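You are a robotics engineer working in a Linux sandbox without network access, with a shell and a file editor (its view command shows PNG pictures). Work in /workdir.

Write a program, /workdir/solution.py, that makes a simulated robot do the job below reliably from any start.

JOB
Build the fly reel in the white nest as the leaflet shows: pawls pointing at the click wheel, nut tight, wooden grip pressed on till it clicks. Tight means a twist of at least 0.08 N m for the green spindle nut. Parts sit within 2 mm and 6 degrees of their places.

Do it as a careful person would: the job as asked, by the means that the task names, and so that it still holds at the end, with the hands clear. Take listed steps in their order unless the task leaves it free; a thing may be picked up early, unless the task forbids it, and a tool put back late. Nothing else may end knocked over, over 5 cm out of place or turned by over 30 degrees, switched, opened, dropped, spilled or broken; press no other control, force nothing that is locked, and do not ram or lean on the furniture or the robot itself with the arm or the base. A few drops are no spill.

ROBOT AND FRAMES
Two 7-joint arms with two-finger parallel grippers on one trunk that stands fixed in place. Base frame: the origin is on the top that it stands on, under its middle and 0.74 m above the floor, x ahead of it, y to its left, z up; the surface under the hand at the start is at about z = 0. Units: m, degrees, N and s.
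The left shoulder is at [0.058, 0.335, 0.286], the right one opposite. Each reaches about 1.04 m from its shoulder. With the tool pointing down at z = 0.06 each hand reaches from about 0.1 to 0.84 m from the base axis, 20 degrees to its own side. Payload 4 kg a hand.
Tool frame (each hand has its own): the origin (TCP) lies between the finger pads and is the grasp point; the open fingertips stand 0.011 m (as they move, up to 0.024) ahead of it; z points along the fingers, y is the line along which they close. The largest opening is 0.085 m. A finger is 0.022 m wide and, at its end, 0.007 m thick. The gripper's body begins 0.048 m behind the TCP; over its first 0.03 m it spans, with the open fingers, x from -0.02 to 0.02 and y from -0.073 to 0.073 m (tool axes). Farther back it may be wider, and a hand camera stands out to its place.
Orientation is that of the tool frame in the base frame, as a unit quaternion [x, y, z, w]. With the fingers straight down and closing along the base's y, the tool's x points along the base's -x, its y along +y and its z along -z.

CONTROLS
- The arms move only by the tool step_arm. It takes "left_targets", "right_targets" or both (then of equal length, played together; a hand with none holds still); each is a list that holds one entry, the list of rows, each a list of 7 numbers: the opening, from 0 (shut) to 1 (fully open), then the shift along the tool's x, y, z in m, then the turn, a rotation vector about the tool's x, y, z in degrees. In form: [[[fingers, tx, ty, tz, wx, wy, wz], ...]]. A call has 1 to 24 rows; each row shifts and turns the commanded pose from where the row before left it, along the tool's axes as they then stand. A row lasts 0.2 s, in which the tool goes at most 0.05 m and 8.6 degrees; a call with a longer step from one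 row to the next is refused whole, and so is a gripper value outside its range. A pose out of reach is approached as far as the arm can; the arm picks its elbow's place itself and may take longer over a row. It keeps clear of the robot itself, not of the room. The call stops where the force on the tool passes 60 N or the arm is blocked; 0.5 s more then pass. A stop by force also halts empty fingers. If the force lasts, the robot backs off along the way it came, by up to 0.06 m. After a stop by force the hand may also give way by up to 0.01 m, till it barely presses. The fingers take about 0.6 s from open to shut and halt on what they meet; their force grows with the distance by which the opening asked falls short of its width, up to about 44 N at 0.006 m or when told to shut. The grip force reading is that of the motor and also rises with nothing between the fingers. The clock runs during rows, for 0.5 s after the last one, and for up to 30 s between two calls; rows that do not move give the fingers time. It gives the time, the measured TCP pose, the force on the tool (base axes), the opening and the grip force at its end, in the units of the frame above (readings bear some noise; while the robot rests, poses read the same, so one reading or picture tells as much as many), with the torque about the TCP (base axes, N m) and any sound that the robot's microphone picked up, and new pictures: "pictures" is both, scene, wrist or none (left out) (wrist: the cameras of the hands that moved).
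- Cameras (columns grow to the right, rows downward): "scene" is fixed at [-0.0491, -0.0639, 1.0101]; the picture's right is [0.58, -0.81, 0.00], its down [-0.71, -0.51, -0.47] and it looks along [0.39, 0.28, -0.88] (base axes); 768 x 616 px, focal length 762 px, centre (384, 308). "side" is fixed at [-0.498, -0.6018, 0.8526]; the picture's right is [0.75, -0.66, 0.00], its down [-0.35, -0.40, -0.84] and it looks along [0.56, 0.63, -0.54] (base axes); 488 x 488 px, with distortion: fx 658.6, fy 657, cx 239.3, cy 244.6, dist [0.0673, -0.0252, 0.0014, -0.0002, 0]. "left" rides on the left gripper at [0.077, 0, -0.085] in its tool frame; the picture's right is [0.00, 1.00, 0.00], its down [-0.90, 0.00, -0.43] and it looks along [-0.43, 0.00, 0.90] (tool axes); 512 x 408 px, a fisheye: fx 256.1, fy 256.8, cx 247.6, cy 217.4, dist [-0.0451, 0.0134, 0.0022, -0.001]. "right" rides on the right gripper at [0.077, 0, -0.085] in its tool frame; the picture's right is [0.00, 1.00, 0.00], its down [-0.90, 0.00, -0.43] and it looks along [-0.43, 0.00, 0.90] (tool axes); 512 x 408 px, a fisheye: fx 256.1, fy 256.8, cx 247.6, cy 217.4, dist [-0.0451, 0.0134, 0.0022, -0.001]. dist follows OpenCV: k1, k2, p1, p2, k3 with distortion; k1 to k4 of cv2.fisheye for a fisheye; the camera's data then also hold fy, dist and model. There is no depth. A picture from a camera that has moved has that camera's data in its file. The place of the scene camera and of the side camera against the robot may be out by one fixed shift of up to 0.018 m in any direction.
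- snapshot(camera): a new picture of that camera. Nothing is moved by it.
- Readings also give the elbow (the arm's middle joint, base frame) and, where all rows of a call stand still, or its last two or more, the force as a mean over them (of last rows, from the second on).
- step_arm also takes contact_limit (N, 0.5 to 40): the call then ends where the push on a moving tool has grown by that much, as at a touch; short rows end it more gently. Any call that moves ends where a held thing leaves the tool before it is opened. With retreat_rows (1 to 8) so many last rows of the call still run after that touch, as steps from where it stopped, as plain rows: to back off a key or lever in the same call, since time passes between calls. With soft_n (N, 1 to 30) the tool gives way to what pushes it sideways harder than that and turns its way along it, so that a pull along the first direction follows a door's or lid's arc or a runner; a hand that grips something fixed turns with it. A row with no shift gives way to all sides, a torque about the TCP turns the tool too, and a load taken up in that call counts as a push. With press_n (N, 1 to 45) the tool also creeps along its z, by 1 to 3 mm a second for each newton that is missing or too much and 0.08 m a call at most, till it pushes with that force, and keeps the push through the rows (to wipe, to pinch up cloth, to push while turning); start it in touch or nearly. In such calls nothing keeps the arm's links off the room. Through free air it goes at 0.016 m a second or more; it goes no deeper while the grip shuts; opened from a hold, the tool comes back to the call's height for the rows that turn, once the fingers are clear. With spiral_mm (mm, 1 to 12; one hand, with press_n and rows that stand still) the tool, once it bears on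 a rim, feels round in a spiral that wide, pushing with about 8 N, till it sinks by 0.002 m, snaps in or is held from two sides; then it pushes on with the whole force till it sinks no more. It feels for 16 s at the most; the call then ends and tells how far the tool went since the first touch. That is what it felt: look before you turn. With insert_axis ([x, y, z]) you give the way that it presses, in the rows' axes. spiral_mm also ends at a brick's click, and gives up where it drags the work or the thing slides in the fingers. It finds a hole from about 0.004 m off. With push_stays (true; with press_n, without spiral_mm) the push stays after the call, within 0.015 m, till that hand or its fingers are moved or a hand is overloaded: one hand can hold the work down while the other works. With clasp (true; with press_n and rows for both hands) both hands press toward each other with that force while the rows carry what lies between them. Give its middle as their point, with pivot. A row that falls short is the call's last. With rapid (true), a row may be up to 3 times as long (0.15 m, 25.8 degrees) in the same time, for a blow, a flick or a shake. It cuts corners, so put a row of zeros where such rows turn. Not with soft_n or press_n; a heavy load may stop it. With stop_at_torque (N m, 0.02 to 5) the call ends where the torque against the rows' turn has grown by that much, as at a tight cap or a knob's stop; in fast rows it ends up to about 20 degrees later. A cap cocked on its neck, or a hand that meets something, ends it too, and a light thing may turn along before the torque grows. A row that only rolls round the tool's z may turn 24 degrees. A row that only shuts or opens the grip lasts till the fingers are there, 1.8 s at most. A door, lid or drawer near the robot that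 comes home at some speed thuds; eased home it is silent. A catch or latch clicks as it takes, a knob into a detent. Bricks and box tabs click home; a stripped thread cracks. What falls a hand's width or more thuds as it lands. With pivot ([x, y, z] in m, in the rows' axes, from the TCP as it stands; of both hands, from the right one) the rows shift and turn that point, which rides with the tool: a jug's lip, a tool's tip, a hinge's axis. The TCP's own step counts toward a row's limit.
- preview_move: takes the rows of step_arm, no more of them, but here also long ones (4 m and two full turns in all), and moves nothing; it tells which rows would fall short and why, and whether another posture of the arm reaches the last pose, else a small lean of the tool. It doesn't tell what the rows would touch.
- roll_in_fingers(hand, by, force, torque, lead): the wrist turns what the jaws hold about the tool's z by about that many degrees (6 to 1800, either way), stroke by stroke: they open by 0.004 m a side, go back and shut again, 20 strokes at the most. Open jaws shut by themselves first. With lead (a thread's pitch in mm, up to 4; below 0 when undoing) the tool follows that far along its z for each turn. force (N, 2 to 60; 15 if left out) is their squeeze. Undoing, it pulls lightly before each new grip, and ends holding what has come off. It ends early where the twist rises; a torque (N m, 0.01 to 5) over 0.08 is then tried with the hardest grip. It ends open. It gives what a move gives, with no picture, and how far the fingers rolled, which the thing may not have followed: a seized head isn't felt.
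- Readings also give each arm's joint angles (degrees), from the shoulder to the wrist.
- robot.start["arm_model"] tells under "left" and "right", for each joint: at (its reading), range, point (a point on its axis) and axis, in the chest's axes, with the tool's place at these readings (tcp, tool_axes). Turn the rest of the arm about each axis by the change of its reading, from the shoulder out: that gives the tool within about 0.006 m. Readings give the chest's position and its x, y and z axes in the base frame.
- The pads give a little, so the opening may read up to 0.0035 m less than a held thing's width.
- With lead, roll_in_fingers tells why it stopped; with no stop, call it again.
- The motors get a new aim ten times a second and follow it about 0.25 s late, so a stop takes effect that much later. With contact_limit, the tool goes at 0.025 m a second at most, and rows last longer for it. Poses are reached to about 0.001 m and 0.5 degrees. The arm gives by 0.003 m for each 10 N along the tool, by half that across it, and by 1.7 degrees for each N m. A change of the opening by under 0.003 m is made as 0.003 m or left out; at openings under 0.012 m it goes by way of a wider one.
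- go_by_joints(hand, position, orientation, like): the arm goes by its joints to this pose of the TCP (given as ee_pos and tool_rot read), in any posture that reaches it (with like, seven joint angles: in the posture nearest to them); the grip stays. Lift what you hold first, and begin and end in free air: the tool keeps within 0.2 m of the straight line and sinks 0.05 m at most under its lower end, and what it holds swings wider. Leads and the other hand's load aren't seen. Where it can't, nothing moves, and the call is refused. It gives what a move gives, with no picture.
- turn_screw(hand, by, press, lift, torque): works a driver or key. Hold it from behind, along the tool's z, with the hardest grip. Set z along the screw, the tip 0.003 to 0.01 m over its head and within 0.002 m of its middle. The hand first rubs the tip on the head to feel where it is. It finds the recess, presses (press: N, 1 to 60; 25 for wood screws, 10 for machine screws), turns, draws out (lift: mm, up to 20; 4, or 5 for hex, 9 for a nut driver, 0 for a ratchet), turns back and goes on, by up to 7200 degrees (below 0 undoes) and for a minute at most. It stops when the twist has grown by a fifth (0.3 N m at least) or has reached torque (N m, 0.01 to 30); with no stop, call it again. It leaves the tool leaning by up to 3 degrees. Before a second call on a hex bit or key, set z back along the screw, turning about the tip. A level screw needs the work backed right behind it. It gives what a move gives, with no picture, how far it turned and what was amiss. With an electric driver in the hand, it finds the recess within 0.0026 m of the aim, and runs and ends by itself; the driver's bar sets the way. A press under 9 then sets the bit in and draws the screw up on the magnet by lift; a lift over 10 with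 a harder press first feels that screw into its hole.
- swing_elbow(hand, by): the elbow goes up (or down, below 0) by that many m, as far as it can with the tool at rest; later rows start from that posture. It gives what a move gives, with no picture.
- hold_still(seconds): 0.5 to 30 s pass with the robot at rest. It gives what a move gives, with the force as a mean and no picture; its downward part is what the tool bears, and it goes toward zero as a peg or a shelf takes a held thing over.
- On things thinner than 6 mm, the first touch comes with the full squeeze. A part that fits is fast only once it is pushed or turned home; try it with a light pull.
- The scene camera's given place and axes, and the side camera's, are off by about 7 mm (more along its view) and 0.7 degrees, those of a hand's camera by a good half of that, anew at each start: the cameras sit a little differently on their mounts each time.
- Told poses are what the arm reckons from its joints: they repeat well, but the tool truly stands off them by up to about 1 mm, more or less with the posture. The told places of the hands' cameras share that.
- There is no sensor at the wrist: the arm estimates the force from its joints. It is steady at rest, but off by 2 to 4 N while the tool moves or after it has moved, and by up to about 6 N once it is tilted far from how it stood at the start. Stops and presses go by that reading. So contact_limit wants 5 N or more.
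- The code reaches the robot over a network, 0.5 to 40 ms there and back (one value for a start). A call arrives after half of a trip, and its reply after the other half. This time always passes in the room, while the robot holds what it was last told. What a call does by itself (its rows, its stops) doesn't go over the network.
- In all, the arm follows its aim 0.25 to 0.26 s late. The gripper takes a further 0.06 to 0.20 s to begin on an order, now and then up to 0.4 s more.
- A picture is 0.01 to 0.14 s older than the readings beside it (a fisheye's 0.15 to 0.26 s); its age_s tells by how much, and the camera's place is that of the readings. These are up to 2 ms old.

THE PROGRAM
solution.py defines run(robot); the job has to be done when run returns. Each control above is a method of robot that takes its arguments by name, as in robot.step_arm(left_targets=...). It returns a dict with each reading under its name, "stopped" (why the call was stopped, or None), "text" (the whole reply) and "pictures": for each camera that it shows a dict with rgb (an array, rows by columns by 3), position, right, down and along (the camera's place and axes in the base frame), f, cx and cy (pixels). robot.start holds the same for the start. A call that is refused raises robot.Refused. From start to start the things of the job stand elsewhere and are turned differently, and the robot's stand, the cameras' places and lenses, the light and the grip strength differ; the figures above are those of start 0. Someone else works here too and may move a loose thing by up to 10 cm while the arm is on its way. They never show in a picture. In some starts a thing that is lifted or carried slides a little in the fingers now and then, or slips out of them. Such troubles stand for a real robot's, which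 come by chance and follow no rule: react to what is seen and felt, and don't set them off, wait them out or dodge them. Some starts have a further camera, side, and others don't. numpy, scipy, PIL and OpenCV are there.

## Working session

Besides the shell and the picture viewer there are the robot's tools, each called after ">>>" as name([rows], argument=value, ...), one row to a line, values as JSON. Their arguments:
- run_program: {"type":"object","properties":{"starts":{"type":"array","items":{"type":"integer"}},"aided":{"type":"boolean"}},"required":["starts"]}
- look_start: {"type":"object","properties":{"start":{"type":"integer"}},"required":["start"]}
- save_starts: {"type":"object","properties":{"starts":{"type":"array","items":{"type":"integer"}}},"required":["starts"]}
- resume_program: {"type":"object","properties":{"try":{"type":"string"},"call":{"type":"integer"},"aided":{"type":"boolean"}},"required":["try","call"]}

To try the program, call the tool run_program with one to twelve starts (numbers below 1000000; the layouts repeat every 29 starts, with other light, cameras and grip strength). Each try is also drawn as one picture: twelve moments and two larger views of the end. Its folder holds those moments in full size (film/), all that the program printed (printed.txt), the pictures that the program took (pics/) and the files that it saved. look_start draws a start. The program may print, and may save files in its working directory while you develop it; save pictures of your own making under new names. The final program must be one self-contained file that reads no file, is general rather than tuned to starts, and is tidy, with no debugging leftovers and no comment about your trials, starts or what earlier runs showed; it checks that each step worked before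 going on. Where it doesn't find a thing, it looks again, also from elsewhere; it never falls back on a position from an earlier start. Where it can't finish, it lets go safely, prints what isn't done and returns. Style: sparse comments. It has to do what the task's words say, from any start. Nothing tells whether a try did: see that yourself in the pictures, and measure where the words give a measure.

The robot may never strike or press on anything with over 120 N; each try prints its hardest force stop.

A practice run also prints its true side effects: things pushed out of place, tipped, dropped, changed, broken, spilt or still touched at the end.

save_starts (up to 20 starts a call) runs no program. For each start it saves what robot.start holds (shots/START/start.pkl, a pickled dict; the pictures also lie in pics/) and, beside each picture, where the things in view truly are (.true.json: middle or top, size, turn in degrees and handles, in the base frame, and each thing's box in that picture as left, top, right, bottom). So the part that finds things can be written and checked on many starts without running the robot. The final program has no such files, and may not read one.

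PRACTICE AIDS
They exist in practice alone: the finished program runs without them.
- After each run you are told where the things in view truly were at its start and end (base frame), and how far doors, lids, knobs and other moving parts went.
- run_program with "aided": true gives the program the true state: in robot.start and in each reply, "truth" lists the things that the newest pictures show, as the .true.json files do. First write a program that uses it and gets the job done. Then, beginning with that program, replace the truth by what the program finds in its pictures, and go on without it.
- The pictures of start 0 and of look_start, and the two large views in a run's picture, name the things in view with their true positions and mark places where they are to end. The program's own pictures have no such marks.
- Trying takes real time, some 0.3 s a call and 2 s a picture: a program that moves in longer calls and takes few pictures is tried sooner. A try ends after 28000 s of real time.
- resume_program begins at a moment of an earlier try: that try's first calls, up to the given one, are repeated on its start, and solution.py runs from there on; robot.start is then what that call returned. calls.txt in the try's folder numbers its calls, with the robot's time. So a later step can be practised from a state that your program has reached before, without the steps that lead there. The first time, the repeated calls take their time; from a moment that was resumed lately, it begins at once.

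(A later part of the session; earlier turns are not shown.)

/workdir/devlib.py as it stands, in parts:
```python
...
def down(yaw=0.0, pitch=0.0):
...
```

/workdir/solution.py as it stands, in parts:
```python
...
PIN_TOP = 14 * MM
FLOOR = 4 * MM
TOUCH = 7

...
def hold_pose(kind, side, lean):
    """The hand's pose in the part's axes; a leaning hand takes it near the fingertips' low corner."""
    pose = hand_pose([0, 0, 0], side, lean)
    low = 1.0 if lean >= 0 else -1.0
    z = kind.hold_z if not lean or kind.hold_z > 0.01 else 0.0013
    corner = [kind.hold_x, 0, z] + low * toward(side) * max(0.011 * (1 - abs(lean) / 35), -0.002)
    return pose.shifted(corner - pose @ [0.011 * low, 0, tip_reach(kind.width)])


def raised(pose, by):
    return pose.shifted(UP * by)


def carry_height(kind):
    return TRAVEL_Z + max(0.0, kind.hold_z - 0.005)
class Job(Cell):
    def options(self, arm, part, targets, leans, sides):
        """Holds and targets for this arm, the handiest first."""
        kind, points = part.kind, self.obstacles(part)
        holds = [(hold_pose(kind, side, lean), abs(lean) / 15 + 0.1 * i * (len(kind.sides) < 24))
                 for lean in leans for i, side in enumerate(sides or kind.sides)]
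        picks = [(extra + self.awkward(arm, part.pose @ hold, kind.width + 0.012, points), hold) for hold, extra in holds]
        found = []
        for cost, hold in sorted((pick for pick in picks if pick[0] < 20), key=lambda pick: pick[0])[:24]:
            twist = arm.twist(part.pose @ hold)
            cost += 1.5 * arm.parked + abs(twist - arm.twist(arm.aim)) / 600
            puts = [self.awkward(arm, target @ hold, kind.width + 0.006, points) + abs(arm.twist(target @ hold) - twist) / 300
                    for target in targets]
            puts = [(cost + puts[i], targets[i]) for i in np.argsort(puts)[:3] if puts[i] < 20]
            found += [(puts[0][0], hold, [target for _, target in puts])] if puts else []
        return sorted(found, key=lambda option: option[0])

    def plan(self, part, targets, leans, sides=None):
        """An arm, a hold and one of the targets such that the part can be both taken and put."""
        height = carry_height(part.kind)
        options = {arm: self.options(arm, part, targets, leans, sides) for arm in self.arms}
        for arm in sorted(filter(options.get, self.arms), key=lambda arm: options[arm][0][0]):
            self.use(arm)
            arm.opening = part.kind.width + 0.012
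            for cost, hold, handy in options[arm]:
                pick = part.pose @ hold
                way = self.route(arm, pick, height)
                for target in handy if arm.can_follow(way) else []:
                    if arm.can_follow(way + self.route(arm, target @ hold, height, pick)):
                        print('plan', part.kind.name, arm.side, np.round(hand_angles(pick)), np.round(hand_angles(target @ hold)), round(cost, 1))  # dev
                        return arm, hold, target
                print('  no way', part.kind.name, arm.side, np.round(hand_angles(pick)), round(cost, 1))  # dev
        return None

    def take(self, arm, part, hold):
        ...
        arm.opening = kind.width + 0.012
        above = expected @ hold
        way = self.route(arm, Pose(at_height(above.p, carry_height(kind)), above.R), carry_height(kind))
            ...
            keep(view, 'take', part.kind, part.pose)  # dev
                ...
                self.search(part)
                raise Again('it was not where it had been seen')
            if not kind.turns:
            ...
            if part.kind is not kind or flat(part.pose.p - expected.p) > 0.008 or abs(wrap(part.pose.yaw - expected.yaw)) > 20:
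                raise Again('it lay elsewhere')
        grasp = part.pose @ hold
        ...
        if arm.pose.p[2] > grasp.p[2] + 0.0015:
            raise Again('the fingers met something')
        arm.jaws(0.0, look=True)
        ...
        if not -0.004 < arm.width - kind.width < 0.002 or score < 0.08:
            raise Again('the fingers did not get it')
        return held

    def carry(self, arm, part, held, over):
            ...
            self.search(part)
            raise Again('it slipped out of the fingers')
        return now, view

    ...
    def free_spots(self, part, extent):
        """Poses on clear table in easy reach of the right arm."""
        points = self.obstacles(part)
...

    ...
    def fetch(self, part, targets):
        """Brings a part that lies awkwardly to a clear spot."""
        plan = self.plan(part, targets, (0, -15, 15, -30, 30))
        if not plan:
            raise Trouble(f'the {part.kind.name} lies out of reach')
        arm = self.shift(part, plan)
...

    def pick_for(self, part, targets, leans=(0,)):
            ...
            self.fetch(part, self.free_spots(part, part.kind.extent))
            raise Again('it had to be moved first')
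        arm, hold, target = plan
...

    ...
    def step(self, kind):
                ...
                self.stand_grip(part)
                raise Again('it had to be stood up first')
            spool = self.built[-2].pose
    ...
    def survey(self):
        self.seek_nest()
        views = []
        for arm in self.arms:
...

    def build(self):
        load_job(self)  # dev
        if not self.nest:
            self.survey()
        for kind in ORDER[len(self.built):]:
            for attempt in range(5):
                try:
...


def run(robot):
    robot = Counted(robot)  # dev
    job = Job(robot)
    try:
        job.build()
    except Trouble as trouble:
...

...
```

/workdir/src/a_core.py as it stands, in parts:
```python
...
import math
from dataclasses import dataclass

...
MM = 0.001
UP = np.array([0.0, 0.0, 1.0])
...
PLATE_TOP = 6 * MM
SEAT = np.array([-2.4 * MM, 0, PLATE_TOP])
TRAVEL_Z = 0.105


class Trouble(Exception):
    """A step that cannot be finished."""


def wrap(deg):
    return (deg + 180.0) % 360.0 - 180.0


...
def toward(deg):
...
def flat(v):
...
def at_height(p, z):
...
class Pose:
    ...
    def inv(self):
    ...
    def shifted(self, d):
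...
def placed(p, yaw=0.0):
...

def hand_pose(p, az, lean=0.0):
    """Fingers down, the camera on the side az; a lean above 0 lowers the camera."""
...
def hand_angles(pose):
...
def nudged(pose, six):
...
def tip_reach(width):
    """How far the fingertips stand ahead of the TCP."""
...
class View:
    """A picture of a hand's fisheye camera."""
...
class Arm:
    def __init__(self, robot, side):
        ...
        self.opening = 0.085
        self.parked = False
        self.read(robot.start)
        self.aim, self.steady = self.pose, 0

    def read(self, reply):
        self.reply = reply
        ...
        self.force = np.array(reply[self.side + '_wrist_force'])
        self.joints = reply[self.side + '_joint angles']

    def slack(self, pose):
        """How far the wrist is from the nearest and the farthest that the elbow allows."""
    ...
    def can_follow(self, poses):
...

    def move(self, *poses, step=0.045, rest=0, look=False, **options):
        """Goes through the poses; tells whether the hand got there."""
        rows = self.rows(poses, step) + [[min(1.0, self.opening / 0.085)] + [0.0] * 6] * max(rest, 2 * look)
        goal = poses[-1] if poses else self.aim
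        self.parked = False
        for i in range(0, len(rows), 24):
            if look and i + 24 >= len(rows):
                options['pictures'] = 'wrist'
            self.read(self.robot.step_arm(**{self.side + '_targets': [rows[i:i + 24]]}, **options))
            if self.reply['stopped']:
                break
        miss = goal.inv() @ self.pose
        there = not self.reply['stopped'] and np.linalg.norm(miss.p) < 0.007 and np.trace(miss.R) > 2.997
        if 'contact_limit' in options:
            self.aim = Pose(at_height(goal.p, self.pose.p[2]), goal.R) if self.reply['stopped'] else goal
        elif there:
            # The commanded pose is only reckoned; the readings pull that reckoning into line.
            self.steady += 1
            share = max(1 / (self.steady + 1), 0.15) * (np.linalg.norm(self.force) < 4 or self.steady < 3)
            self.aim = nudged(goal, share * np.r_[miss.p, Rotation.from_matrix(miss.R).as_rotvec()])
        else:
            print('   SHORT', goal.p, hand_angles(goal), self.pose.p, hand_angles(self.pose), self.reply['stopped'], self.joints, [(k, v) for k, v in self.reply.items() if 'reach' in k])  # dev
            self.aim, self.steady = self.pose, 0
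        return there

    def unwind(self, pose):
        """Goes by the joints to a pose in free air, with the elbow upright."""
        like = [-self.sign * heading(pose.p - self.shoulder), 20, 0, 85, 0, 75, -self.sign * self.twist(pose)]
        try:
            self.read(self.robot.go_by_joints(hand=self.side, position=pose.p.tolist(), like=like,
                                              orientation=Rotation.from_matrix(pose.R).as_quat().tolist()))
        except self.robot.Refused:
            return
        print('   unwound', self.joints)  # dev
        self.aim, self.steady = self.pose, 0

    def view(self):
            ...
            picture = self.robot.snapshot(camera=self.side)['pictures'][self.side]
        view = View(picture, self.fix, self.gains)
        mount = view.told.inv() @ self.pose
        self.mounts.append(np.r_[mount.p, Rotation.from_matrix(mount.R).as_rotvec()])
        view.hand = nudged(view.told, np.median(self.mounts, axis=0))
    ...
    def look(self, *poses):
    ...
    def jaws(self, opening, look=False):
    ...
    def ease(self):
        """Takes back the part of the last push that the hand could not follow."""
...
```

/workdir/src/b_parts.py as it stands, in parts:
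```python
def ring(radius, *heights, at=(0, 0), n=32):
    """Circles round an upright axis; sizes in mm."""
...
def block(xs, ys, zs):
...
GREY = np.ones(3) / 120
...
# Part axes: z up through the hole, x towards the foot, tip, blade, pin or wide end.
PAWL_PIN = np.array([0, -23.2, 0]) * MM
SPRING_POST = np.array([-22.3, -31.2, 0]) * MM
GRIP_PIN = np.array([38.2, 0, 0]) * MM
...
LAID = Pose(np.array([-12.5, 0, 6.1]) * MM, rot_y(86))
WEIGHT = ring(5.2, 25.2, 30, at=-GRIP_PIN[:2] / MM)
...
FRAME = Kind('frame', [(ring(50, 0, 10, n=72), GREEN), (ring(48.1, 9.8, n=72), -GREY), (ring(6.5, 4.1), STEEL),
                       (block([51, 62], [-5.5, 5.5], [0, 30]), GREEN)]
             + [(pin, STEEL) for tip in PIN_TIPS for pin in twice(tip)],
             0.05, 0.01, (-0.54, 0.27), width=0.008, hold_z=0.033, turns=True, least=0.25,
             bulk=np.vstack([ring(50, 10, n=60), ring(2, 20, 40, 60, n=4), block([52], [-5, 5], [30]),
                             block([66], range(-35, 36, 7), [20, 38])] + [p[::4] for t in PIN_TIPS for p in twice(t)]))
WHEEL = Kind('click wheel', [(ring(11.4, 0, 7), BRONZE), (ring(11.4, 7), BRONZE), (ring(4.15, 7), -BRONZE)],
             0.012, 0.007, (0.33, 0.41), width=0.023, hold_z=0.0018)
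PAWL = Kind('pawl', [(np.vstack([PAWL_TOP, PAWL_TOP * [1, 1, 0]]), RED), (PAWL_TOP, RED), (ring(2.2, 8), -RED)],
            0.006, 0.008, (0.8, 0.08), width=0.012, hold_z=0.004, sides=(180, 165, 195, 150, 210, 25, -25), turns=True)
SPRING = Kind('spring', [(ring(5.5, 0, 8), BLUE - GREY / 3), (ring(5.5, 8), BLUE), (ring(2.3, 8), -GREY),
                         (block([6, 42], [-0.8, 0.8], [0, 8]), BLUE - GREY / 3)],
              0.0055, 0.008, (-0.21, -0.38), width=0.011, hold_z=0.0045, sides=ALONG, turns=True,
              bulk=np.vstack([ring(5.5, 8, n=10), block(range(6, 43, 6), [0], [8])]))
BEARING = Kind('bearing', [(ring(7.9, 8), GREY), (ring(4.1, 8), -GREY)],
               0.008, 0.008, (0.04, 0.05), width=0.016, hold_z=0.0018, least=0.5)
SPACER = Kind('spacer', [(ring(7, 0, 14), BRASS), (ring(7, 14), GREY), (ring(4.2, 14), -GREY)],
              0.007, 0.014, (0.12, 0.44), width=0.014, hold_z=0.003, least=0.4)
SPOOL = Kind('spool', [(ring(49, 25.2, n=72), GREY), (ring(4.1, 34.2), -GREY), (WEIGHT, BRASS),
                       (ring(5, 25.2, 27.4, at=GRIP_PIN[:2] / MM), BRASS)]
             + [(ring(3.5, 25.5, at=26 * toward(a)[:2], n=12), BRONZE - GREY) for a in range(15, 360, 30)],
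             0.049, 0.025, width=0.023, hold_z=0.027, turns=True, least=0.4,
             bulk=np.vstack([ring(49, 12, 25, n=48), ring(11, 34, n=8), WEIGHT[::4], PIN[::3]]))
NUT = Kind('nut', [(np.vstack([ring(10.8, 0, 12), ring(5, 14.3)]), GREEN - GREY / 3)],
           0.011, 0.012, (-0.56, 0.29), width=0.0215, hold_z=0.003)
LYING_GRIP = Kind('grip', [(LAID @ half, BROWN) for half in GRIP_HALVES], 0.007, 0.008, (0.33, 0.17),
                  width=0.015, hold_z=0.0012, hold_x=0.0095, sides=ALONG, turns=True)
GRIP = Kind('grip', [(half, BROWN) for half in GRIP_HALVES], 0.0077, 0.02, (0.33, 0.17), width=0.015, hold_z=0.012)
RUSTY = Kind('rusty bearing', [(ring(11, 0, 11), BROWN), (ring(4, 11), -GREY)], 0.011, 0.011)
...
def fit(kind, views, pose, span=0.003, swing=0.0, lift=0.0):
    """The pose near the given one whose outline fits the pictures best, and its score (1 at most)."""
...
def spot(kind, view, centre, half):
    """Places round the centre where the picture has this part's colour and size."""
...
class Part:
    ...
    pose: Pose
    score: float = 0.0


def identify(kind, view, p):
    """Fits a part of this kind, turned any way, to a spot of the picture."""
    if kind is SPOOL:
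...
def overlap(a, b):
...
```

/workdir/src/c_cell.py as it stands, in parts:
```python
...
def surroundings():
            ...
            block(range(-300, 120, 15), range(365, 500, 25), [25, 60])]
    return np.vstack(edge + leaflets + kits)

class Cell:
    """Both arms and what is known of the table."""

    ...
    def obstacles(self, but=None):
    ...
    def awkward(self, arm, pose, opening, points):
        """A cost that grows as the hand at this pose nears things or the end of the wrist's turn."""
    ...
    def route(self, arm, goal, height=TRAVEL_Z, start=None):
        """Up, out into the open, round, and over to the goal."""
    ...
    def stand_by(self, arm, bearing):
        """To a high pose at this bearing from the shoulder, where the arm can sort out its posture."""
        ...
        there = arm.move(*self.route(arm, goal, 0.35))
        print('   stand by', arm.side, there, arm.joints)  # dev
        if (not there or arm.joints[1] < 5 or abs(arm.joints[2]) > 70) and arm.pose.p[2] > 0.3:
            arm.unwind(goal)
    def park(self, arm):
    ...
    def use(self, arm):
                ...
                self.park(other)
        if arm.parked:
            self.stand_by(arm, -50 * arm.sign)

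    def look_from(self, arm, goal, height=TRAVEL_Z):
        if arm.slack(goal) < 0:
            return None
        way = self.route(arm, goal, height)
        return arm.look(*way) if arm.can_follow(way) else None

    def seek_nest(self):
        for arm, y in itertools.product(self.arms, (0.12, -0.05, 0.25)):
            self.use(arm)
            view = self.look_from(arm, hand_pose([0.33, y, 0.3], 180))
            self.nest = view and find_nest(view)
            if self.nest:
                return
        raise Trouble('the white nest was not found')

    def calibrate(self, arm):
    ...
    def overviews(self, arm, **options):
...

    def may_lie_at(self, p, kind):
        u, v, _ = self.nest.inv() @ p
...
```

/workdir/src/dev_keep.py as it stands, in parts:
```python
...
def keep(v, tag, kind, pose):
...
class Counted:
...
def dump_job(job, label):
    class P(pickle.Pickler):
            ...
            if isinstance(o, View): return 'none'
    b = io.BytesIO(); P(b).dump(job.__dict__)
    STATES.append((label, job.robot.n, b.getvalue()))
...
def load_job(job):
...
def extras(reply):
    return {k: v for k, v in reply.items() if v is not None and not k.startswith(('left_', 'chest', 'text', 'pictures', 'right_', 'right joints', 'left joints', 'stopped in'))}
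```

View /workdir/v/a.png

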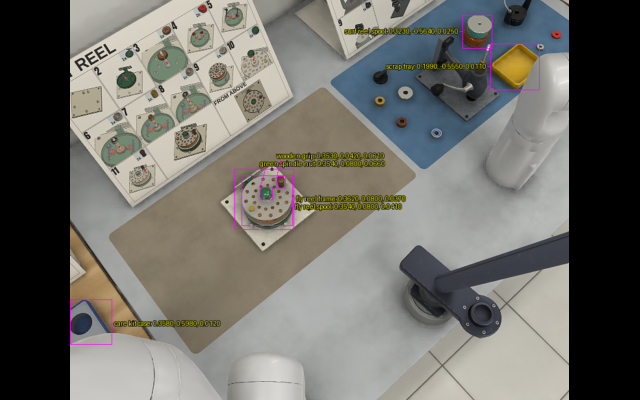

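```bash
cd /workdir && cp -r src src_v1 && python3 - <<'EOF'
p='/workdir/src/a_core.py'; s=open(p).read()
s=s.replace('''class Trouble(Exception):
    """A step that cannot be finished."""
''','''class Trouble(Exception):
    """A step that cannot be finished."""


class Again(Exception):
    """A part is not where or as it should be; the step starts over."""
''')
s=s.replace('''def wrap(deg):''','''def wrap(deg):''')
s=s.replace('''def hand_pose(p, az''','''def raised(pose, by):
    return pose.shifted(UP * by)


def hand_pose(p, az''')
s=s.replace('''        self.parked = False
        self.read(robot.start)
''','''        self.parked = False
        self.nest = None
        self.heard = ''
        self.read(robot.start)
''')
s=s.replace('''        self.joints = reply[self.side + '_joint angles']
''','''        self.joints = reply[self.side + '_joint angles']
        self.heard += str(reply.get('heard') or '')
''')
a=s.index("    def move(self"); b=s.index("    def unwind(")
s=s[:a]+'''    def move(self, *poses, step=0.045, rest=0, look=False, **options):
        """Goes through the poses; tells whether the hand got there."""
        rows = self.rows(poses, step) + [[min(1.0, self.opening / 0.085)] + [0.0] * 6] * max(rest, 2 * look)
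        goal = poses[-1] if poses else self.aim
        self.parked = False
        for i in range(0, len(rows), 24):
            if look and i + 24 >= len(rows):
                options['pictures'] = 'wrist'
            self.read(self.robot.step_arm(**{self.side + '_targets': [rows[i:i + 24]]}, **options))
            short = self.reply['stopped'] or 'out of reach' in self.reply['text']
            if short:
                break
        miss = goal.inv() @ self.pose
        there = not short and np.linalg.norm(miss.p) < 0.007 and np.trace(miss.R) > 2.997
        if 'contact_limit' in options:
            self.aim = Pose(at_height(goal.p, self.pose.p[2]), goal.R) if short else goal
        elif there:
            # The commanded pose is only reckoned; the readings pull that reckoning into line.
            self.steady += 1
            share = max(1 / (self.steady + 1), 0.15) * (np.linalg.norm(self.force) < 4 or self.steady < 3)
            self.aim = nudged(goal, share * np.r_[miss.p, Rotation.from_matrix(miss.R).as_rotvec()])
        else:
            print('   SHORT', goal.p * 1000, np.round(hand_angles(goal)), self.pose.p * 1000, np.round(hand_angles(self.pose)), self.force, self.joints, extras(self.reply))  # dev
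            self.follow()
        return there

    def follow(self, reply=None):
        """Takes the measured pose as the commanded one, after a move that the robot led itself."""
        self.read(reply or self.reply)
        self.aim, self.steady = self.pose, 0

'''+s[b:]
s=s.replace('''            self.read(self.robot.go_by_joints(hand=self.side, position=pose.p.tolist(), like=like,
                                              orientation=Rotation.from_matrix(pose.R).as_quat().tolist()))
        except self.robot.Refused:
            return
        print('   unwound', self.joints)  # dev
        self.aim, self.steady = self.pose, 0
''','''            self.follow(self.robot.go_by_joints(hand=self.side, position=pose.p.tolist(), like=like,
                                                orientation=Rotation.from_matrix(pose.R).as_quat().tolist()))
        except self.robot.Refused:
            print(f'The {self.side} arm keeps its posture.')
        print('   unwound', self.joints)  # dev

    def feel_round(self):
        """Lets the held part search for its hole with a light push."""
        self.follow(self.robot.step_arm(**{self.side + '_targets': [[[0.0] * 7] * 3]}, press_n=8, spiral_mm=3))
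        print('   spiral', extras(self.reply), self.force)  # dev
        for _ in range(3):
            if self.force[2] > 3:
                self.move(raised(self.aim, self.force[2] / STIFFNESS), rest=1)
                self.follow()
''')
s=s.replace("TRAVEL_Z = 0.105\n","TRAVEL_Z = 0.105\nSTIFFNESS = 2000.0  # of the arm along the tool, in N/m\n")
s=s.replace('''        view = View(picture, self.fix, self.gains)
''','''        view = View(picture, self.fix, self.gains)
        view.truth = self.reply.get('truth')  # dev
''')
open(p,'w').write(s)

p='/workdir/src/b_parts.py'; s=open(p).read()
s=s.replace("from dataclasses import dataclass","from dataclasses import dataclass, field")
s=s.replace("""    score: float = 0.0


def identify""","""    score: float = 0.0
    failed: list = field(default_factory=list)


def identify""")
s=s.replace("PAWL_PIN = ","FLOOR = 4 * MM\nPAWL_PIN = ")
s=s.replace("(ring(4.1, 34.2), -GREY), (WEIGHT","(ring(4.5, 35.2), -GREY), (WEIGHT")
open(p,'w').write(s)
p='/workdir/src/a_core.py'; s=open(p).read()
s=s.replace("from dataclasses import dataclass","from dataclasses import dataclass, field")
open(p,'w').write(s)

p='/workdir/src/c_cell.py'; s=open(p).read()
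s=s.replace("""    return np.vstack(edge + leaflets + kits)

class""","""    return np.vstack(edge + leaflets + kits)


class""")
s=s.replace("""        if arm.parked:
            self.stand_by(arm, -50 * arm.sign)

""","""        if arm.parked:
            self.stand_by(arm, -50 * arm.sign)
        if arm.nest:
            # The two arms reckon the nest's place a little differently.
            for part in self.built:
                part.pose = arm.nest @ self.nest.inv() @ part.pose
            self.nest = arm.nest

    def travel(self, arm, goal, height=TRAVEL_Z):
        \"\"\"Goes to the goal, from a fresh posture if need be, and looks.\"\"\"
        if not arm.move(*self.route(arm, goal, height), look=True):
            self.stand_by(arm, -50 * arm.sign)
            if not arm.move(*self.route(arm, goal, height), look=True):
                raise Again('the hand did not get there')
        return arm.view()

""")
s=s.replace("""        print('   stand by', arm.side, there, arm.joints)  # dev
""","")
a=s.index("    def may_lie_at(")
s=s[:a]+'''    def level(self, p):
        """The height of what a part would lie on at this place."""
        for part in self.built[::-1]:
            if part.kind in (FRAME, SPOOL) and flat(p - part.pose.p) < part.kind.radius:
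                return part.pose.p[2] + (FLOOR if part.kind is FRAME else SPOOL.top)
        u, v, _ = self.nest.inv() @ p
        return PLATE_TOP if abs(u) < 0.069 and abs(v) < 0.067 else 0.0

    def may_lie_at(self, p):
        u, v, _ = self.nest.inv() @ p
        return (u < 0.165 and abs(v) < 0.39 and abs(self.level(p) - p[2]) < 2 * MM
                and min(flat(p - post) for post in self.posts) > 0.055)

    def is_free(self, part, others):
        """Whether the sighting is not just one of the others; a part may lie on the frame or the spool."""
        return not any(overlap(other, part) for other in others + self.built
                       if other.kind not in (FRAME, SPOOL) or part.pose.p[2] < other.pose.p[2] + 2 * MM)

    def sightings(self, kind, view, centre, half):
        kind = LYING_GRIP if kind is GRIP else kind
        spots = spot(kind, view, at_height(centre, 0), half)
        for z in {PLATE_TOP, self.level(self.nest.p)}:
            spots += [p for p in spot(kind, view, at_height(self.nest.p, z), 0.08) if flat(p - centre) < half]
        found = [identify(kind, view, p) for p in spots if self.may_lie_at(p)]
        return [part for part in found if part.kind is not RUSTY and part.score > part.kind.least]

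    def take_stock(self, views, needed):
        """Picks the best sighting for each part that is needed."""
        self.parts = []
        for kind in sorted(dict.fromkeys(needed), key=lambda kind: -kind.radius):
            found = [part for view in views for part in self.sightings(kind, view, view.pose.p, 0.26)]
            chosen = []
            for part in sorted(found, key=lambda part: 0.3 * (abs((self.nest.inv() @ part.pose.p)[1]) > 0.315) - part.score):
                if len(chosen) < needed.count(kind) and self.is_free(part, self.parts + chosen):
                    chosen.append(part)
            self.parts += chosen
        print('stock', len(self.parts), '/', len(needed), [(part.kind.name[:4], *np.round(part.pose.p * 1000).astype(int).tolist(), round(part.score, 2)) for part in self.parts])  # dev

    def survey(self, needed):
        """Looks the table over for the needed parts, from other places too until the first of them is seen."""
        views = []
        for height, azimuths in ((0.22, (180, 140, 220, 90, 270)), (0.15, (120, 240, 60, 300)), (0.17, (0, 300, 60, 240))):
            for arm in sorted(self.arms, key=lambda arm: arm.parked):
                if not arm.nest:
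                    self.calibrate(arm)
                views += self.overviews(arm, height=height, azimuths=azimuths)
            self.take_stock(views, needed)
            for view in views[-6:] if self.built else []: keep(view, 'survey', FRAME, self.nest)  # dev
            if any(part.kind.name == needed[0].name for part in self.parts):
                return
        raise Trouble(f'no {needed[0].name} is to be seen')

    def find_again(self, part, view):
        """Updates the part's pose from a picture, also if it has been moved; tells whether it was seen."""
        there = Part(part.kind, *fit(part.kind, [view], part.pose, 0.004, 12))
        found = [there] if there.score > part.kind.least + 0.1 else []
        if not found or part.kind in (FRAME, SPOOL, LYING_GRIP):
            found += self.sightings(part.kind, view, part.pose.p, 0.012 if found else 0.14)
        found += [there] if there.score > part.kind.least else []
        found = [seen for seen in found if self.is_free(seen, [other for other in self.parts if other is not part])]
        if found:
            best = max(found, key=lambda seen: seen.score - 2 * flat(seen.pose.p - part.pose.p))
            print('  seen', (best.pose.p - part.pose.p)[:2] * 1000, round(wrap(best.pose.yaw - part.pose.yaw), 1), round(best.score, 2))  # dev
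            part.kind, part.pose = best.kind, best.pose
        return bool(found)
'''
open(p,'w').write(s)
EOF
cat > src/d_job.py <<'EOF'


TOUCH = 7
LEANS = (0, -15, 15, -30, 30)


def hold_pose(kind, side, lean):
    """The hand's pose in the part's axes; a leaning hand takes it near the fingertips' low corner."""
    pose = hand_pose([0, 0, 0], side, lean)
    low = 1.0 if lean >= 0 else -1.0
    z = kind.hold_z if not lean or kind.hold_z > 0.01 else 0.0013
    corner = [kind.hold_x, 0, z] + low * toward(side) * max(0.011 * (1 - abs(lean) / 35), -0.002)
    return pose.shifted(corner - pose @ [0.011 * low, 0, tip_reach(kind.width)])


def carry_height(kind):
    return TRAVEL_Z + max(0.0, kind.hold_z - 0.005)


@dataclass
class Grasp:
    arm: Arm
    part: Part
    held: Pose


class Handler(Cell):
    """Picks parts up, carries them and puts them down."""

    def __init__(self, robot):
        super().__init__(robot)
        self.grasp = None

    def options(self, arm, part, targets, leans, sides):
        """Holds and targets for this arm, the handiest first."""
        kind, points = part.kind, self.obstacles(part)
        picks = []
        for lean, (i, side) in itertools.product(leans, enumerate(sides or kind.sides)):
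            hold = hold_pose(kind, side, lean)
            pick = part.pose @ hold
            tried = sum(flat(pick.p - old.p) < 0.01 and np.trace(pick.R.T @ old.R) > 2.95 for old in part.failed)
            cost = abs(lean) / 15 + 0.1 * i * (len(kind.sides) < 24) + 7 * tried
            picks.append((cost + self.awkward(arm, pick, kind.width + 0.012, points), hold))
        found = []
        for cost, hold in sorted((pick for pick in picks if pick[0] < 20), key=lambda pick: pick[0])[:24]:
            twist = arm.twist(part.pose @ hold)
            cost += 1.5 * arm.parked + abs(twist - arm.twist(arm.aim)) / 600
            puts = [self.awkward(arm, target @ hold, kind.width + 0.006, points) + abs(arm.twist(target @ hold) - twist) / 300
                    for target in targets]
            puts = [(cost + puts[i], targets[i]) for i in np.argsort(puts)[:3] if puts[i] < 20]
            found += [(puts[0][0], hold, [target for _, target in puts])] if puts else []
        return sorted(found, key=lambda option: option[0])

    def plan(self, part, targets, leans=(0,), sides=None):
        """An arm, a hold and one of the targets such that the part can be both taken and put."""
        height = carry_height(part.kind)
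        options = {arm: self.options(arm, part, targets, leans, sides) for arm in self.arms}
        for arm in sorted(filter(options.get, self.arms), key=lambda arm: options[arm][0][0]):
            self.use(arm)
            arm.opening = part.kind.width + 0.012
            for cost, hold, handy in options[arm]:
                pick = part.pose @ hold
                way = self.route(arm, pick, height)
                for target in handy if arm.can_follow(way) else []:
                    if arm.can_follow(way + self.route(arm, target @ hold, height, pick)):
                        print('plan', part.kind.name, arm.side, np.round(hand_angles(pick)), np.round(hand_angles(target @ hold)), round(cost, 1))  # dev
                        return arm, hold, target
        return None

    def lose(self, part, why):
        self.grasp = None
        self.parts.remove(part)
        raise Again(why)

    def take(self, arm, part, hold):
        """Grips the part where it lies and notes its pose in the hand's axes."""
        kind, expected = part.kind, part.pose
        pick = expected @ hold
        arm.opening = kind.width + 0.012
        part.failed.append(pick)
        for near in (False, True):
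            view = (arm.look(raised(part.pose @ hold, kind.bulk[:, 2].max() - kind.hold_z + 0.008)) if near else
                    self.travel(arm, Pose(at_height(pick.p, carry_height(kind)), pick.R), carry_height(kind)))
            keep(view, 'take', part.kind, part.pose)  # dev
            if not self.find_again(part, view):
                self.lose(part, 'it was not where it had been seen')
            if not kind.turns:
                part.pose = placed(part.pose.p, expected.yaw)
            if part.kind is not kind or flat(part.pose.p - expected.p) > 0.008 or abs(wrap(part.pose.yaw - expected.yaw)) > 20:
                raise Again('it lay elsewhere')
        pick = part.pose @ hold
        arm.move(pick, step=0.004, contact_limit=TOUCH)
        print('  down', (arm.pose.p - pick.p) * 1000, bool(arm.reply['stopped']), arm.force)  # dev
        if arm.pose.p[2] > pick.p[2] + 0.002:
            raise Again('the fingers met something')
        arm.jaws(0.0, look=True)
        view = arm.view()
        pose, score = fit(kind, [view], part.pose, 0.003, 10)
        keep(view, 'closed', part.kind, pose)  # dev
        held = view.hand.inv() @ pose
        print('  closed', arm.width, round(score, 2), (hold @ held).p * 1000, round((hold @ held).yaw, 1))  # dev
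        if not -0.004 < arm.width - kind.width < 0.002 or score < 0.08:
            arm.jaws(kind.width + 0.012)
            raise Again('the fingers did not get it')
        part.pose, part.score = pose, score
        part.failed.pop()
        self.grasp = Grasp(arm, part, held)

    def check_hold(self, view):
        """Looks at how the part sits in the fingers; tells whether it has stayed put."""
        arm, part, held = self.grasp.arm, self.grasp.part, self.grasp.held
        pose, score = fit(part.kind, [view], view.hand @ held, 0.006, 10)
        keep(view, 'hover', part.kind, pose)  # dev
        now = view.hand.inv() @ pose
        slid = held.inv() @ now
        print('  carried', arm.width, round(score, 2), slid.p * 1000, round(slid.yaw, 1))  # dev
        if arm.width < part.kind.width - 0.005:
            self.lose(part, 'it slipped out of the fingers')
        firm = flat(slid.p) < 0.0013 and abs(slid.yaw) < 8 and score > 0.45 * part.score
        if firm:
            self.grasp.held = now
        return firm

    def carry(self, over):
        """Takes the held part to this pose and gives the picture from there."""
        arm, part = self.grasp.arm, self.grasp.part
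        arm.move(raised(arm.aim, 0.012), step=0.006)
        return self.travel(arm, over @ self.grasp.held.inv(), carry_height(part.kind))

    def lower(self, pose, touch=TOUCH):
        """Lowers the held part towards the pose till it touches; gives how far above the pose it stopped."""
        arm = self.grasp.arm
        goal = pose @ self.grasp.held.inv()
        arm.move(Pose(at_height(goal.p, arm.aim.p[2] - 0.002), goal.R), rest=1)
        arm.move(goal, step=0.003, contact_limit=touch)
        print('  lowered', (arm.pose.p - goal.p) * 1000, bool(arm.reply['stopped']), arm.force, arm.heard)  # dev
        if arm.width < self.grasp.part.kind.width - 0.005:
            self.lose(self.grasp.part, 'it slipped out of the fingers')
        return arm.pose.p[2] - goal.p[2]

    def let_go(self):
        arm = self.grasp.arm
        arm.ease()
        arm.jaws(self.grasp.part.kind.width + 0.006)
        self.grasp = None

    def step_back(self, arm, rise=0.04):
        return arm.look(raised(arm.aim, 0.01), raised(arm.aim, rise))

    def set_down(self, target, kind=None):
        """Stands the held part on the table; kind and target tell how it stands there."""
        arm, part = self.grasp.arm, self.grasp.part
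        self.check_hold(self.carry(raised(target, 0.02)))
        self.lower(raised(target, -0.003), 5)
        self.let_go()
        part.kind, part.pose = (kind, placed((target @ LAID).p)) if kind else (part.kind, target)
        view = self.step_back(arm)
        keep(view, 'down', part.kind, part.pose)  # dev
        if not self.find_again(part, view):
            self.lose(part, 'it did not stay where it was put')

    def free_spots(self, part):
        """Poses on clear table in easy reach of the right arm."""
        points = self.obstacles(part)
        points = points[points[:, 2] < 0.07, :2]
        spots = self.nest @ block(range(-200, 101, 15), range(-270, 271, 15), [0])
        room = cKDTree(points).query(spots[:, :2])[0] - part.kind.extent
        reach = np.linalg.norm((spots - self.arms[0].shoulder)[:, :2], axis=1)
        good = (room > 0.012) & (reach > 0.3) & (reach < 0.68) & (np.abs(self.nest.inv() @ spots).max(1) > 0.07)
        for post in self.posts:
            good &= np.linalg.norm((spots - post)[:, :2], axis=1) > 0.19
        cost = np.linalg.norm(spots - part.pose.p, axis=1) + np.linalg.norm(spots - self.nest.p, axis=1) - 5 * np.minimum(room, 0.045)
        chosen = []
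        for p in spots[good][cost[good].argsort()]:
            if len(chosen) < 4 and all(flat(p - other) > 0.05 for other in chosen):
                chosen.append(p)
        return [placed(p, yaw) for p in chosen for yaw in range(0, 360, 30)]

    def set_aside(self):
        """Puts the held part down on clear table, or else back where it came from."""
        arm, part, hold = self.grasp.arm, self.grasp.part, self.grasp.held.inv()
        points, height = self.obstacles(part), carry_height(part.kind)
        cost = lambda spot_: (self.awkward(arm, spot_ @ hold, part.kind.width + 0.012, points) + 10 * flat(spot_.p - arm.aim.p)
                              + abs(arm.twist(spot_ @ hold) - arm.twist(arm.aim)) / 300)
        handy = [spot_ for spot_ in sorted(self.free_spots(part), key=cost)[:6] if cost(spot_) < 20]
        self.set_down(next((spot_ for spot_ in handy if arm.can_follow(self.route(arm, spot_ @ hold, height))), part.pose))

    def fetch(self, part, targets):
        """Brings a part that lies awkwardly to a clear spot."""
        plan = self.plan(part, targets, LEANS)
        if not plan:
            raise Trouble(f'the {part.kind.name} lies out of reach')
        arm, hold, target = plan
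        self.take(arm, part, hold)
        self.set_down(target)
        raise Again('it had to be moved first')

    def pick_for(self, part, targets, leans=(0,)):
        """Takes the part in a way that suits one of the targets; gives that target's index."""
        plan = self.plan(part, targets, leans)
        if not plan:
            self.fetch(part, self.free_spots(part))
        arm, hold, target = plan
        self.take(arm, part, hold)
        return next(i for i, other in enumerate(targets) if other is target)

    def press(self, arm, top, start, gap, force):
        """Pushes a part with the fingertips from the height start to top; gives what is missing."""
        over = Pose(at_height(arm.aim.p, start + tip_reach(gap) + 0.003), arm.aim.R)
        arm.move(over)
        arm.jaws(gap)
        goal = Pose(at_height(over.p, top + tip_reach(gap) - force / STIFFNESS - 0.005), over.R)
        if force > 40:
            arm.move(raised(over, -0.003 - (force - 40) / STIFFNESS), step=0.002, contact_limit=40)
        arm.move(goal, step=max(0.002, (arm.aim.p[2] - goal.p[2]) / 23.5), contact_limit=min(force, 40))
        missing = arm.pose.p[2] - tip_reach(gap) - top
        print('  pressed', force, round(missing * 1000, 1), (arm.pose.p - over.p) * 1000, bool(arm.reply['stopped']), arm.force, arm.heard)  # dev
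        arm.ease()
        return missing


ORDER = [FRAME, WHEEL, PAWL, PAWL, SPRING, SPRING, BEARING, SPACER, BEARING, SPOOL, NUT, GRIP]

# Heights over the frame's underside, and for the grip over the spool's.
SPINDLE_TOP = 60.6 * MM
PIN_TOP = 13.5 * MM
STACK = {1: 5.3 * MM, 6: 12.5 * MM, 7: 20.5 * MM, 8: 34.5 * MM, 9: 15 * MM}
HUB_TOP = 36 * MM
NUT_START, NUT_SEAT = 57.6 * MM, 52.7 * MM
GRIP_SEAT, GRIP_PIN_TOP, GRIP_LENGTH = 27.5 * MM, 40 * MM, 25 * MM


def any_turn(p):
    return [placed(p, yaw) for yaw in range(0, 360, 15)]


class Job(Handler):
    """The leaflet's steps."""

    def locate(self, base, view):
        """Updates the pose of the frame or the spool, unless it is mostly hidden."""
        pose, score = fit(base.kind, [view], base.pose, 0.003, 2 if base.kind is FRAME else 12)
        keep(view, 'base', base.kind, pose)  # dev
        print('  base', (base.pose.inv() @ pose).p[:2] * 1000, round(wrap(pose.yaw - base.pose.yaw), 2), round(score, 2))  # dev
        if score > 0.17:
            base.pose = pose

    def thread(self, part, base, places, tip, drop=-0.002):
        """Lowers a part over the pin whose tip is at this height; gives its place and how far above it it stopped."""
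        place = places[self.pick_for(part, [raised(base.pose @ place, max(drop, 0) + MM) for place in places])]
        arm, entry = self.grasp.arm, tip - place.p[2]
        view = self.carry(raised(base.pose @ place, entry + 0.012))
        if not self.check_hold(view):
            raise Again('it slid in the fingers')
        if part.kind is not SPOOL:
            self.locate(base, view)
        arm.heard = ''
        high = self.lower(raised(base.pose @ place, drop)) + drop
        missed = entry - (0.0016 if part.kind is NUT else 0.0025)
        if high > (0.02 if part.kind is SPOOL else missed):
            arm.feel_round()
            high = (arm.pose @ self.grasp.held).p[2] - (base.pose @ place).p[2]
            if high > missed:
                raise Again('it missed its pin')
            arm.move(raised(arm.aim, drop - high), step=0.003, contact_limit=TOUCH)
            high = (arm.pose @ self.grasp.held).p[2] - (base.pose @ place).p[2]
        return place, high

    def inspect(self, part, base, place, view):
        """Finds the part that was put at this place; gives how far off it is, in m and degrees."""
        part.pose, part.score = fit(part.kind, [view], base.pose @ place, 0.003, 15)
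        off = (base.pose @ place).inv() @ part.pose
        keep(view, 'placed', part.kind, part.pose)  # dev
        print('  placed', off.p[:2] * 1000, round(off.yaw, 1), round(part.score, 2))  # dev
        return (flat(off.p), off.yaw) if part.score > 0.6 * part.kind.least else (math.inf, 0.0)

    def put_frame(self, part):
        self.pick_for(part, [self.nest @ placed(SEAT)], LEANS)
        arm, seat = self.grasp.arm, self.nest @ placed(SEAT)
        if not self.check_hold(self.carry(raised(seat, 0.025))):
            raise Again('it slid in the fingers')
        if self.lower(raised(seat, -0.003)) > 0.0055:
            raise Again('it met the pegs')
        self.let_go()
        off, turn = self.inspect(part, Part(FRAME, self.nest), placed(SEAT), self.step_back(arm, 0.05))
        if off > 0.002 or abs(turn) > 4:
            raise Again('it did not settle between the pegs')

    def put_on_spindle(self, part):
        frame, seat = self.built[0], UP * STACK[len(self.built)]
        place, high = self.thread(part, frame, [placed(seat, -90)] if part.kind is SPOOL else any_turn(seat), SPINDLE_TOP)
        arm = self.grasp.arm
        self.let_go()
        top = (frame.pose @ place).p[2] + (HUB_TOP if part.kind is SPOOL else part.kind.top)
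        for force in (40, 52):
            if high > 0.0015:
                high = self.press(arm, top, top + high, 0.0105, force)
        if high > 0.002:
            raise Trouble(f'the {part.kind.name} stays {high / MM:.0f} mm above its seat')
        view = self.step_back(arm, 0.1 - arm.aim.p[2] + 0.02 * (part.kind is SPOOL))
        if part.kind is not SPOOL:
            self.locate(frame, view)
        if self.inspect(part, frame, place, view)[0] > 0.004:
            self.lose(part, 'it is not on the spindle')

    def put_on_pin(self, part):
        frame = self.built[0]
        first = placed(PAWL_PIN + UP * FLOOR, 90) if part.kind is PAWL else placed(SPRING_POST + UP * FLOOR)
        places = [place for place in (first, placed([0, 0, 0], 180) @ first)
                  if all(flat((frame.pose @ place).p - other.pose.p) > 0.005 for other in self.built)]
        place, _ = self.thread(part, frame, places, PIN_TOP, 0.0045 if part.kind is PAWL else 0.002)
        arm = self.grasp.arm
        self.let_go()
        view = self.step_back(arm, 0.055)
        self.locate(frame, view)
        off, turn = self.inspect(part, frame, place, view)
        if off > 0.0028:
            self.lose(part, 'it is not on its pin')
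        if abs(turn) > 4: print('  TURNED', turn)  # dev

    def put_nut(self, part):
        spool = self.built[-1]
        below = STACK[9]
        self.thread(part, spool, any_turn(UP * (NUT_START - below)), SPINDLE_TOP - below, -0.004)
        arm, start, turned = self.grasp.arm, self.grasp.arm.pose.p[2], 0.0
        self.grasp = None
        for _ in range(4):
            arm.follow(self.robot.roll_in_fingers(hand=arm.side, by=1080, force=15, torque=0.15, lead=0.9))
            arm.opening = arm.width
            turned += arm.reply.get('fingers rolled', 0)
            print('  rolled', extras(arm.reply), round((start - arm.pose.p[2]) * 1000, 1))  # dev
            if arm.reply['stopped']:
                break
        tight = 'twist' in str(arm.reply['stopped'])
        arm.jaws(part.kind.width + 0.01)
        view = self.step_back(arm)
        self.locate(spool, view)
        if self.inspect(part, spool, placed(UP * (NUT_SEAT - below)), view)[0] > 0.006:
            self.lose(part, 'it fell off the spindle')
        if not tight or turned < 1200:
            raise Trouble('the nut did not run down tight')

    def stand_grip(self, part):
        spots = self.free_spots(part)
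        plan = self.plan(part, [spot_ @ LAID.inv() for spot_ in spots], (-55,), (180,))
        if not plan:
            arm, points, hold = self.arms[0], self.obstacles(part), hold_pose(part.kind, 180, -55)
            self.fetch(part, [s for s in spots if abs(abs(arm.twist(s @ hold)) - 90) < 35 and self.awkward(arm, s @ hold, 0.03, points) < 3])
        arm, hold, target = plan
        self.take(arm, part, hold)
        self.set_down(target, GRIP)
        raise Again('it had to be stood up first')

    def put_grip(self, part):
        if part.kind is LYING_GRIP:
            self.stand_grip(part)
        spool = self.built[-2]
        place, high = self.thread(part, spool, any_turn(GRIP_PIN + UP * GRIP_SEAT), GRIP_PIN_TOP)
        arm = self.grasp.arm
        self.let_go()
        top = (spool.pose @ place).p[2] + GRIP_LENGTH
        for force in (20, 40, 52):
            high = self.press(arm, top, top + high, 0.0, force)
            if 'snap' in arm.heard or 'click' in arm.heard:
                break
        else:
            raise Trouble('the grip did not click')
        view = self.step_back(arm, 0.03)
        self.locate(spool, view)
        if self.inspect(part, spool, place, view)[0] > 0.004:
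            raise Trouble('the grip is not on its pin')

    def step(self, needed):
        kind = needed[0]
        if not any(part.kind.name == kind.name for part in self.parts):
            self.survey(needed)
        part = min((part for part in self.parts if part.kind.name == kind.name), key=lambda part: flat(part.pose.p - self.nest.p))
        steps = {FRAME: self.put_frame, PAWL: self.put_on_pin, SPRING: self.put_on_pin, NUT: self.put_nut, GRIP: self.put_grip}
        steps.get(kind, self.put_on_spindle)(part)
        self.parts.remove(part)
        self.built.append(part)

    def build(self):
        load_job(self)  # dev
        if not self.nest:  # dev
            self.seek_nest()  # dev
        if not self.nest: self.seek_nest()
        while len(self.built) < len(ORDER):
            needed = ORDER[len(self.built):]
            for _ in range(10):
                try:
                    dump_job(self, needed[0].name)  # dev
                    if self.grasp:
                        self.set_aside()
                    self.step(needed)
                    break
                except Again as why:
                    print(f'The {needed[0].name} once more: {why}.')
            else:
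                raise Trouble(f'the {needed[0].name} could not be fitted')

    def withdraw(self):
        """Frees the hands and takes them away from the work."""
        if self.grasp:
            try:
                self.set_aside()
            except Again as why:
                print(f'While putting the part down: {why}.')
        for arm in self.arms:
            self.park(arm)


def run(robot):
    robot = Counted(robot)  # dev
    job = Job(robot)
    try:
        job.build()
        print('The fly reel is built.')
    except Trouble as trouble:
        print(f'Not done: {trouble}. Still to fit:', ', '.join(kind.name for kind in ORDER[len(job.built):]))
    finally:  # dev
        dev_end()  # dev
    job.withdraw()
EOF
python3 - <<'EOF'
p='/workdir/src/d_job.py'; s=open(p).read()
s=s.replace("""        load_job(self)  # dev
        if not self.nest:  # dev
            self.seek_nest()  # dev
        if not self.nest: self.seek_nest()
""","""        self.seek_nest()
""")
s=s.replace("""    job = Job(robot)
""","""    job = Job(robot)
    if load_job(job): job.seek_nest = lambda: None  # dev
""")
open(p,'w').write(s)
p='/workdir/src/dev_keep.py'; s=open(p).read()
s=s.replace("P(b).dump(job.__dict__)","P(b).dump({k: v for k, v in job.__dict__.items() if k != 'seek_nest'})")
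s=s.replace("('left_', 'chest',","('truth', 'time_s', 'left_', 'chest',")
# all chatter goes to a file; the console only gets the program's own messages
s+='''import builtins
LOG = []
def print(*a):
    t = ' '.join(map(str, a)); LOG.append(t)
    if t.startswith(('The ', 'Not ', 'While')) and not t.endswith(('stood up first.',)): builtins.print(t)
_end = dev_end
def dev_end():
    _end(); open('log.txt', 'w').write('\\n'.join(LOG) + '\\n')
'''
open(p,'w').write(s)
EOF
./mk.sh
```

```text
1319 solution.py
```

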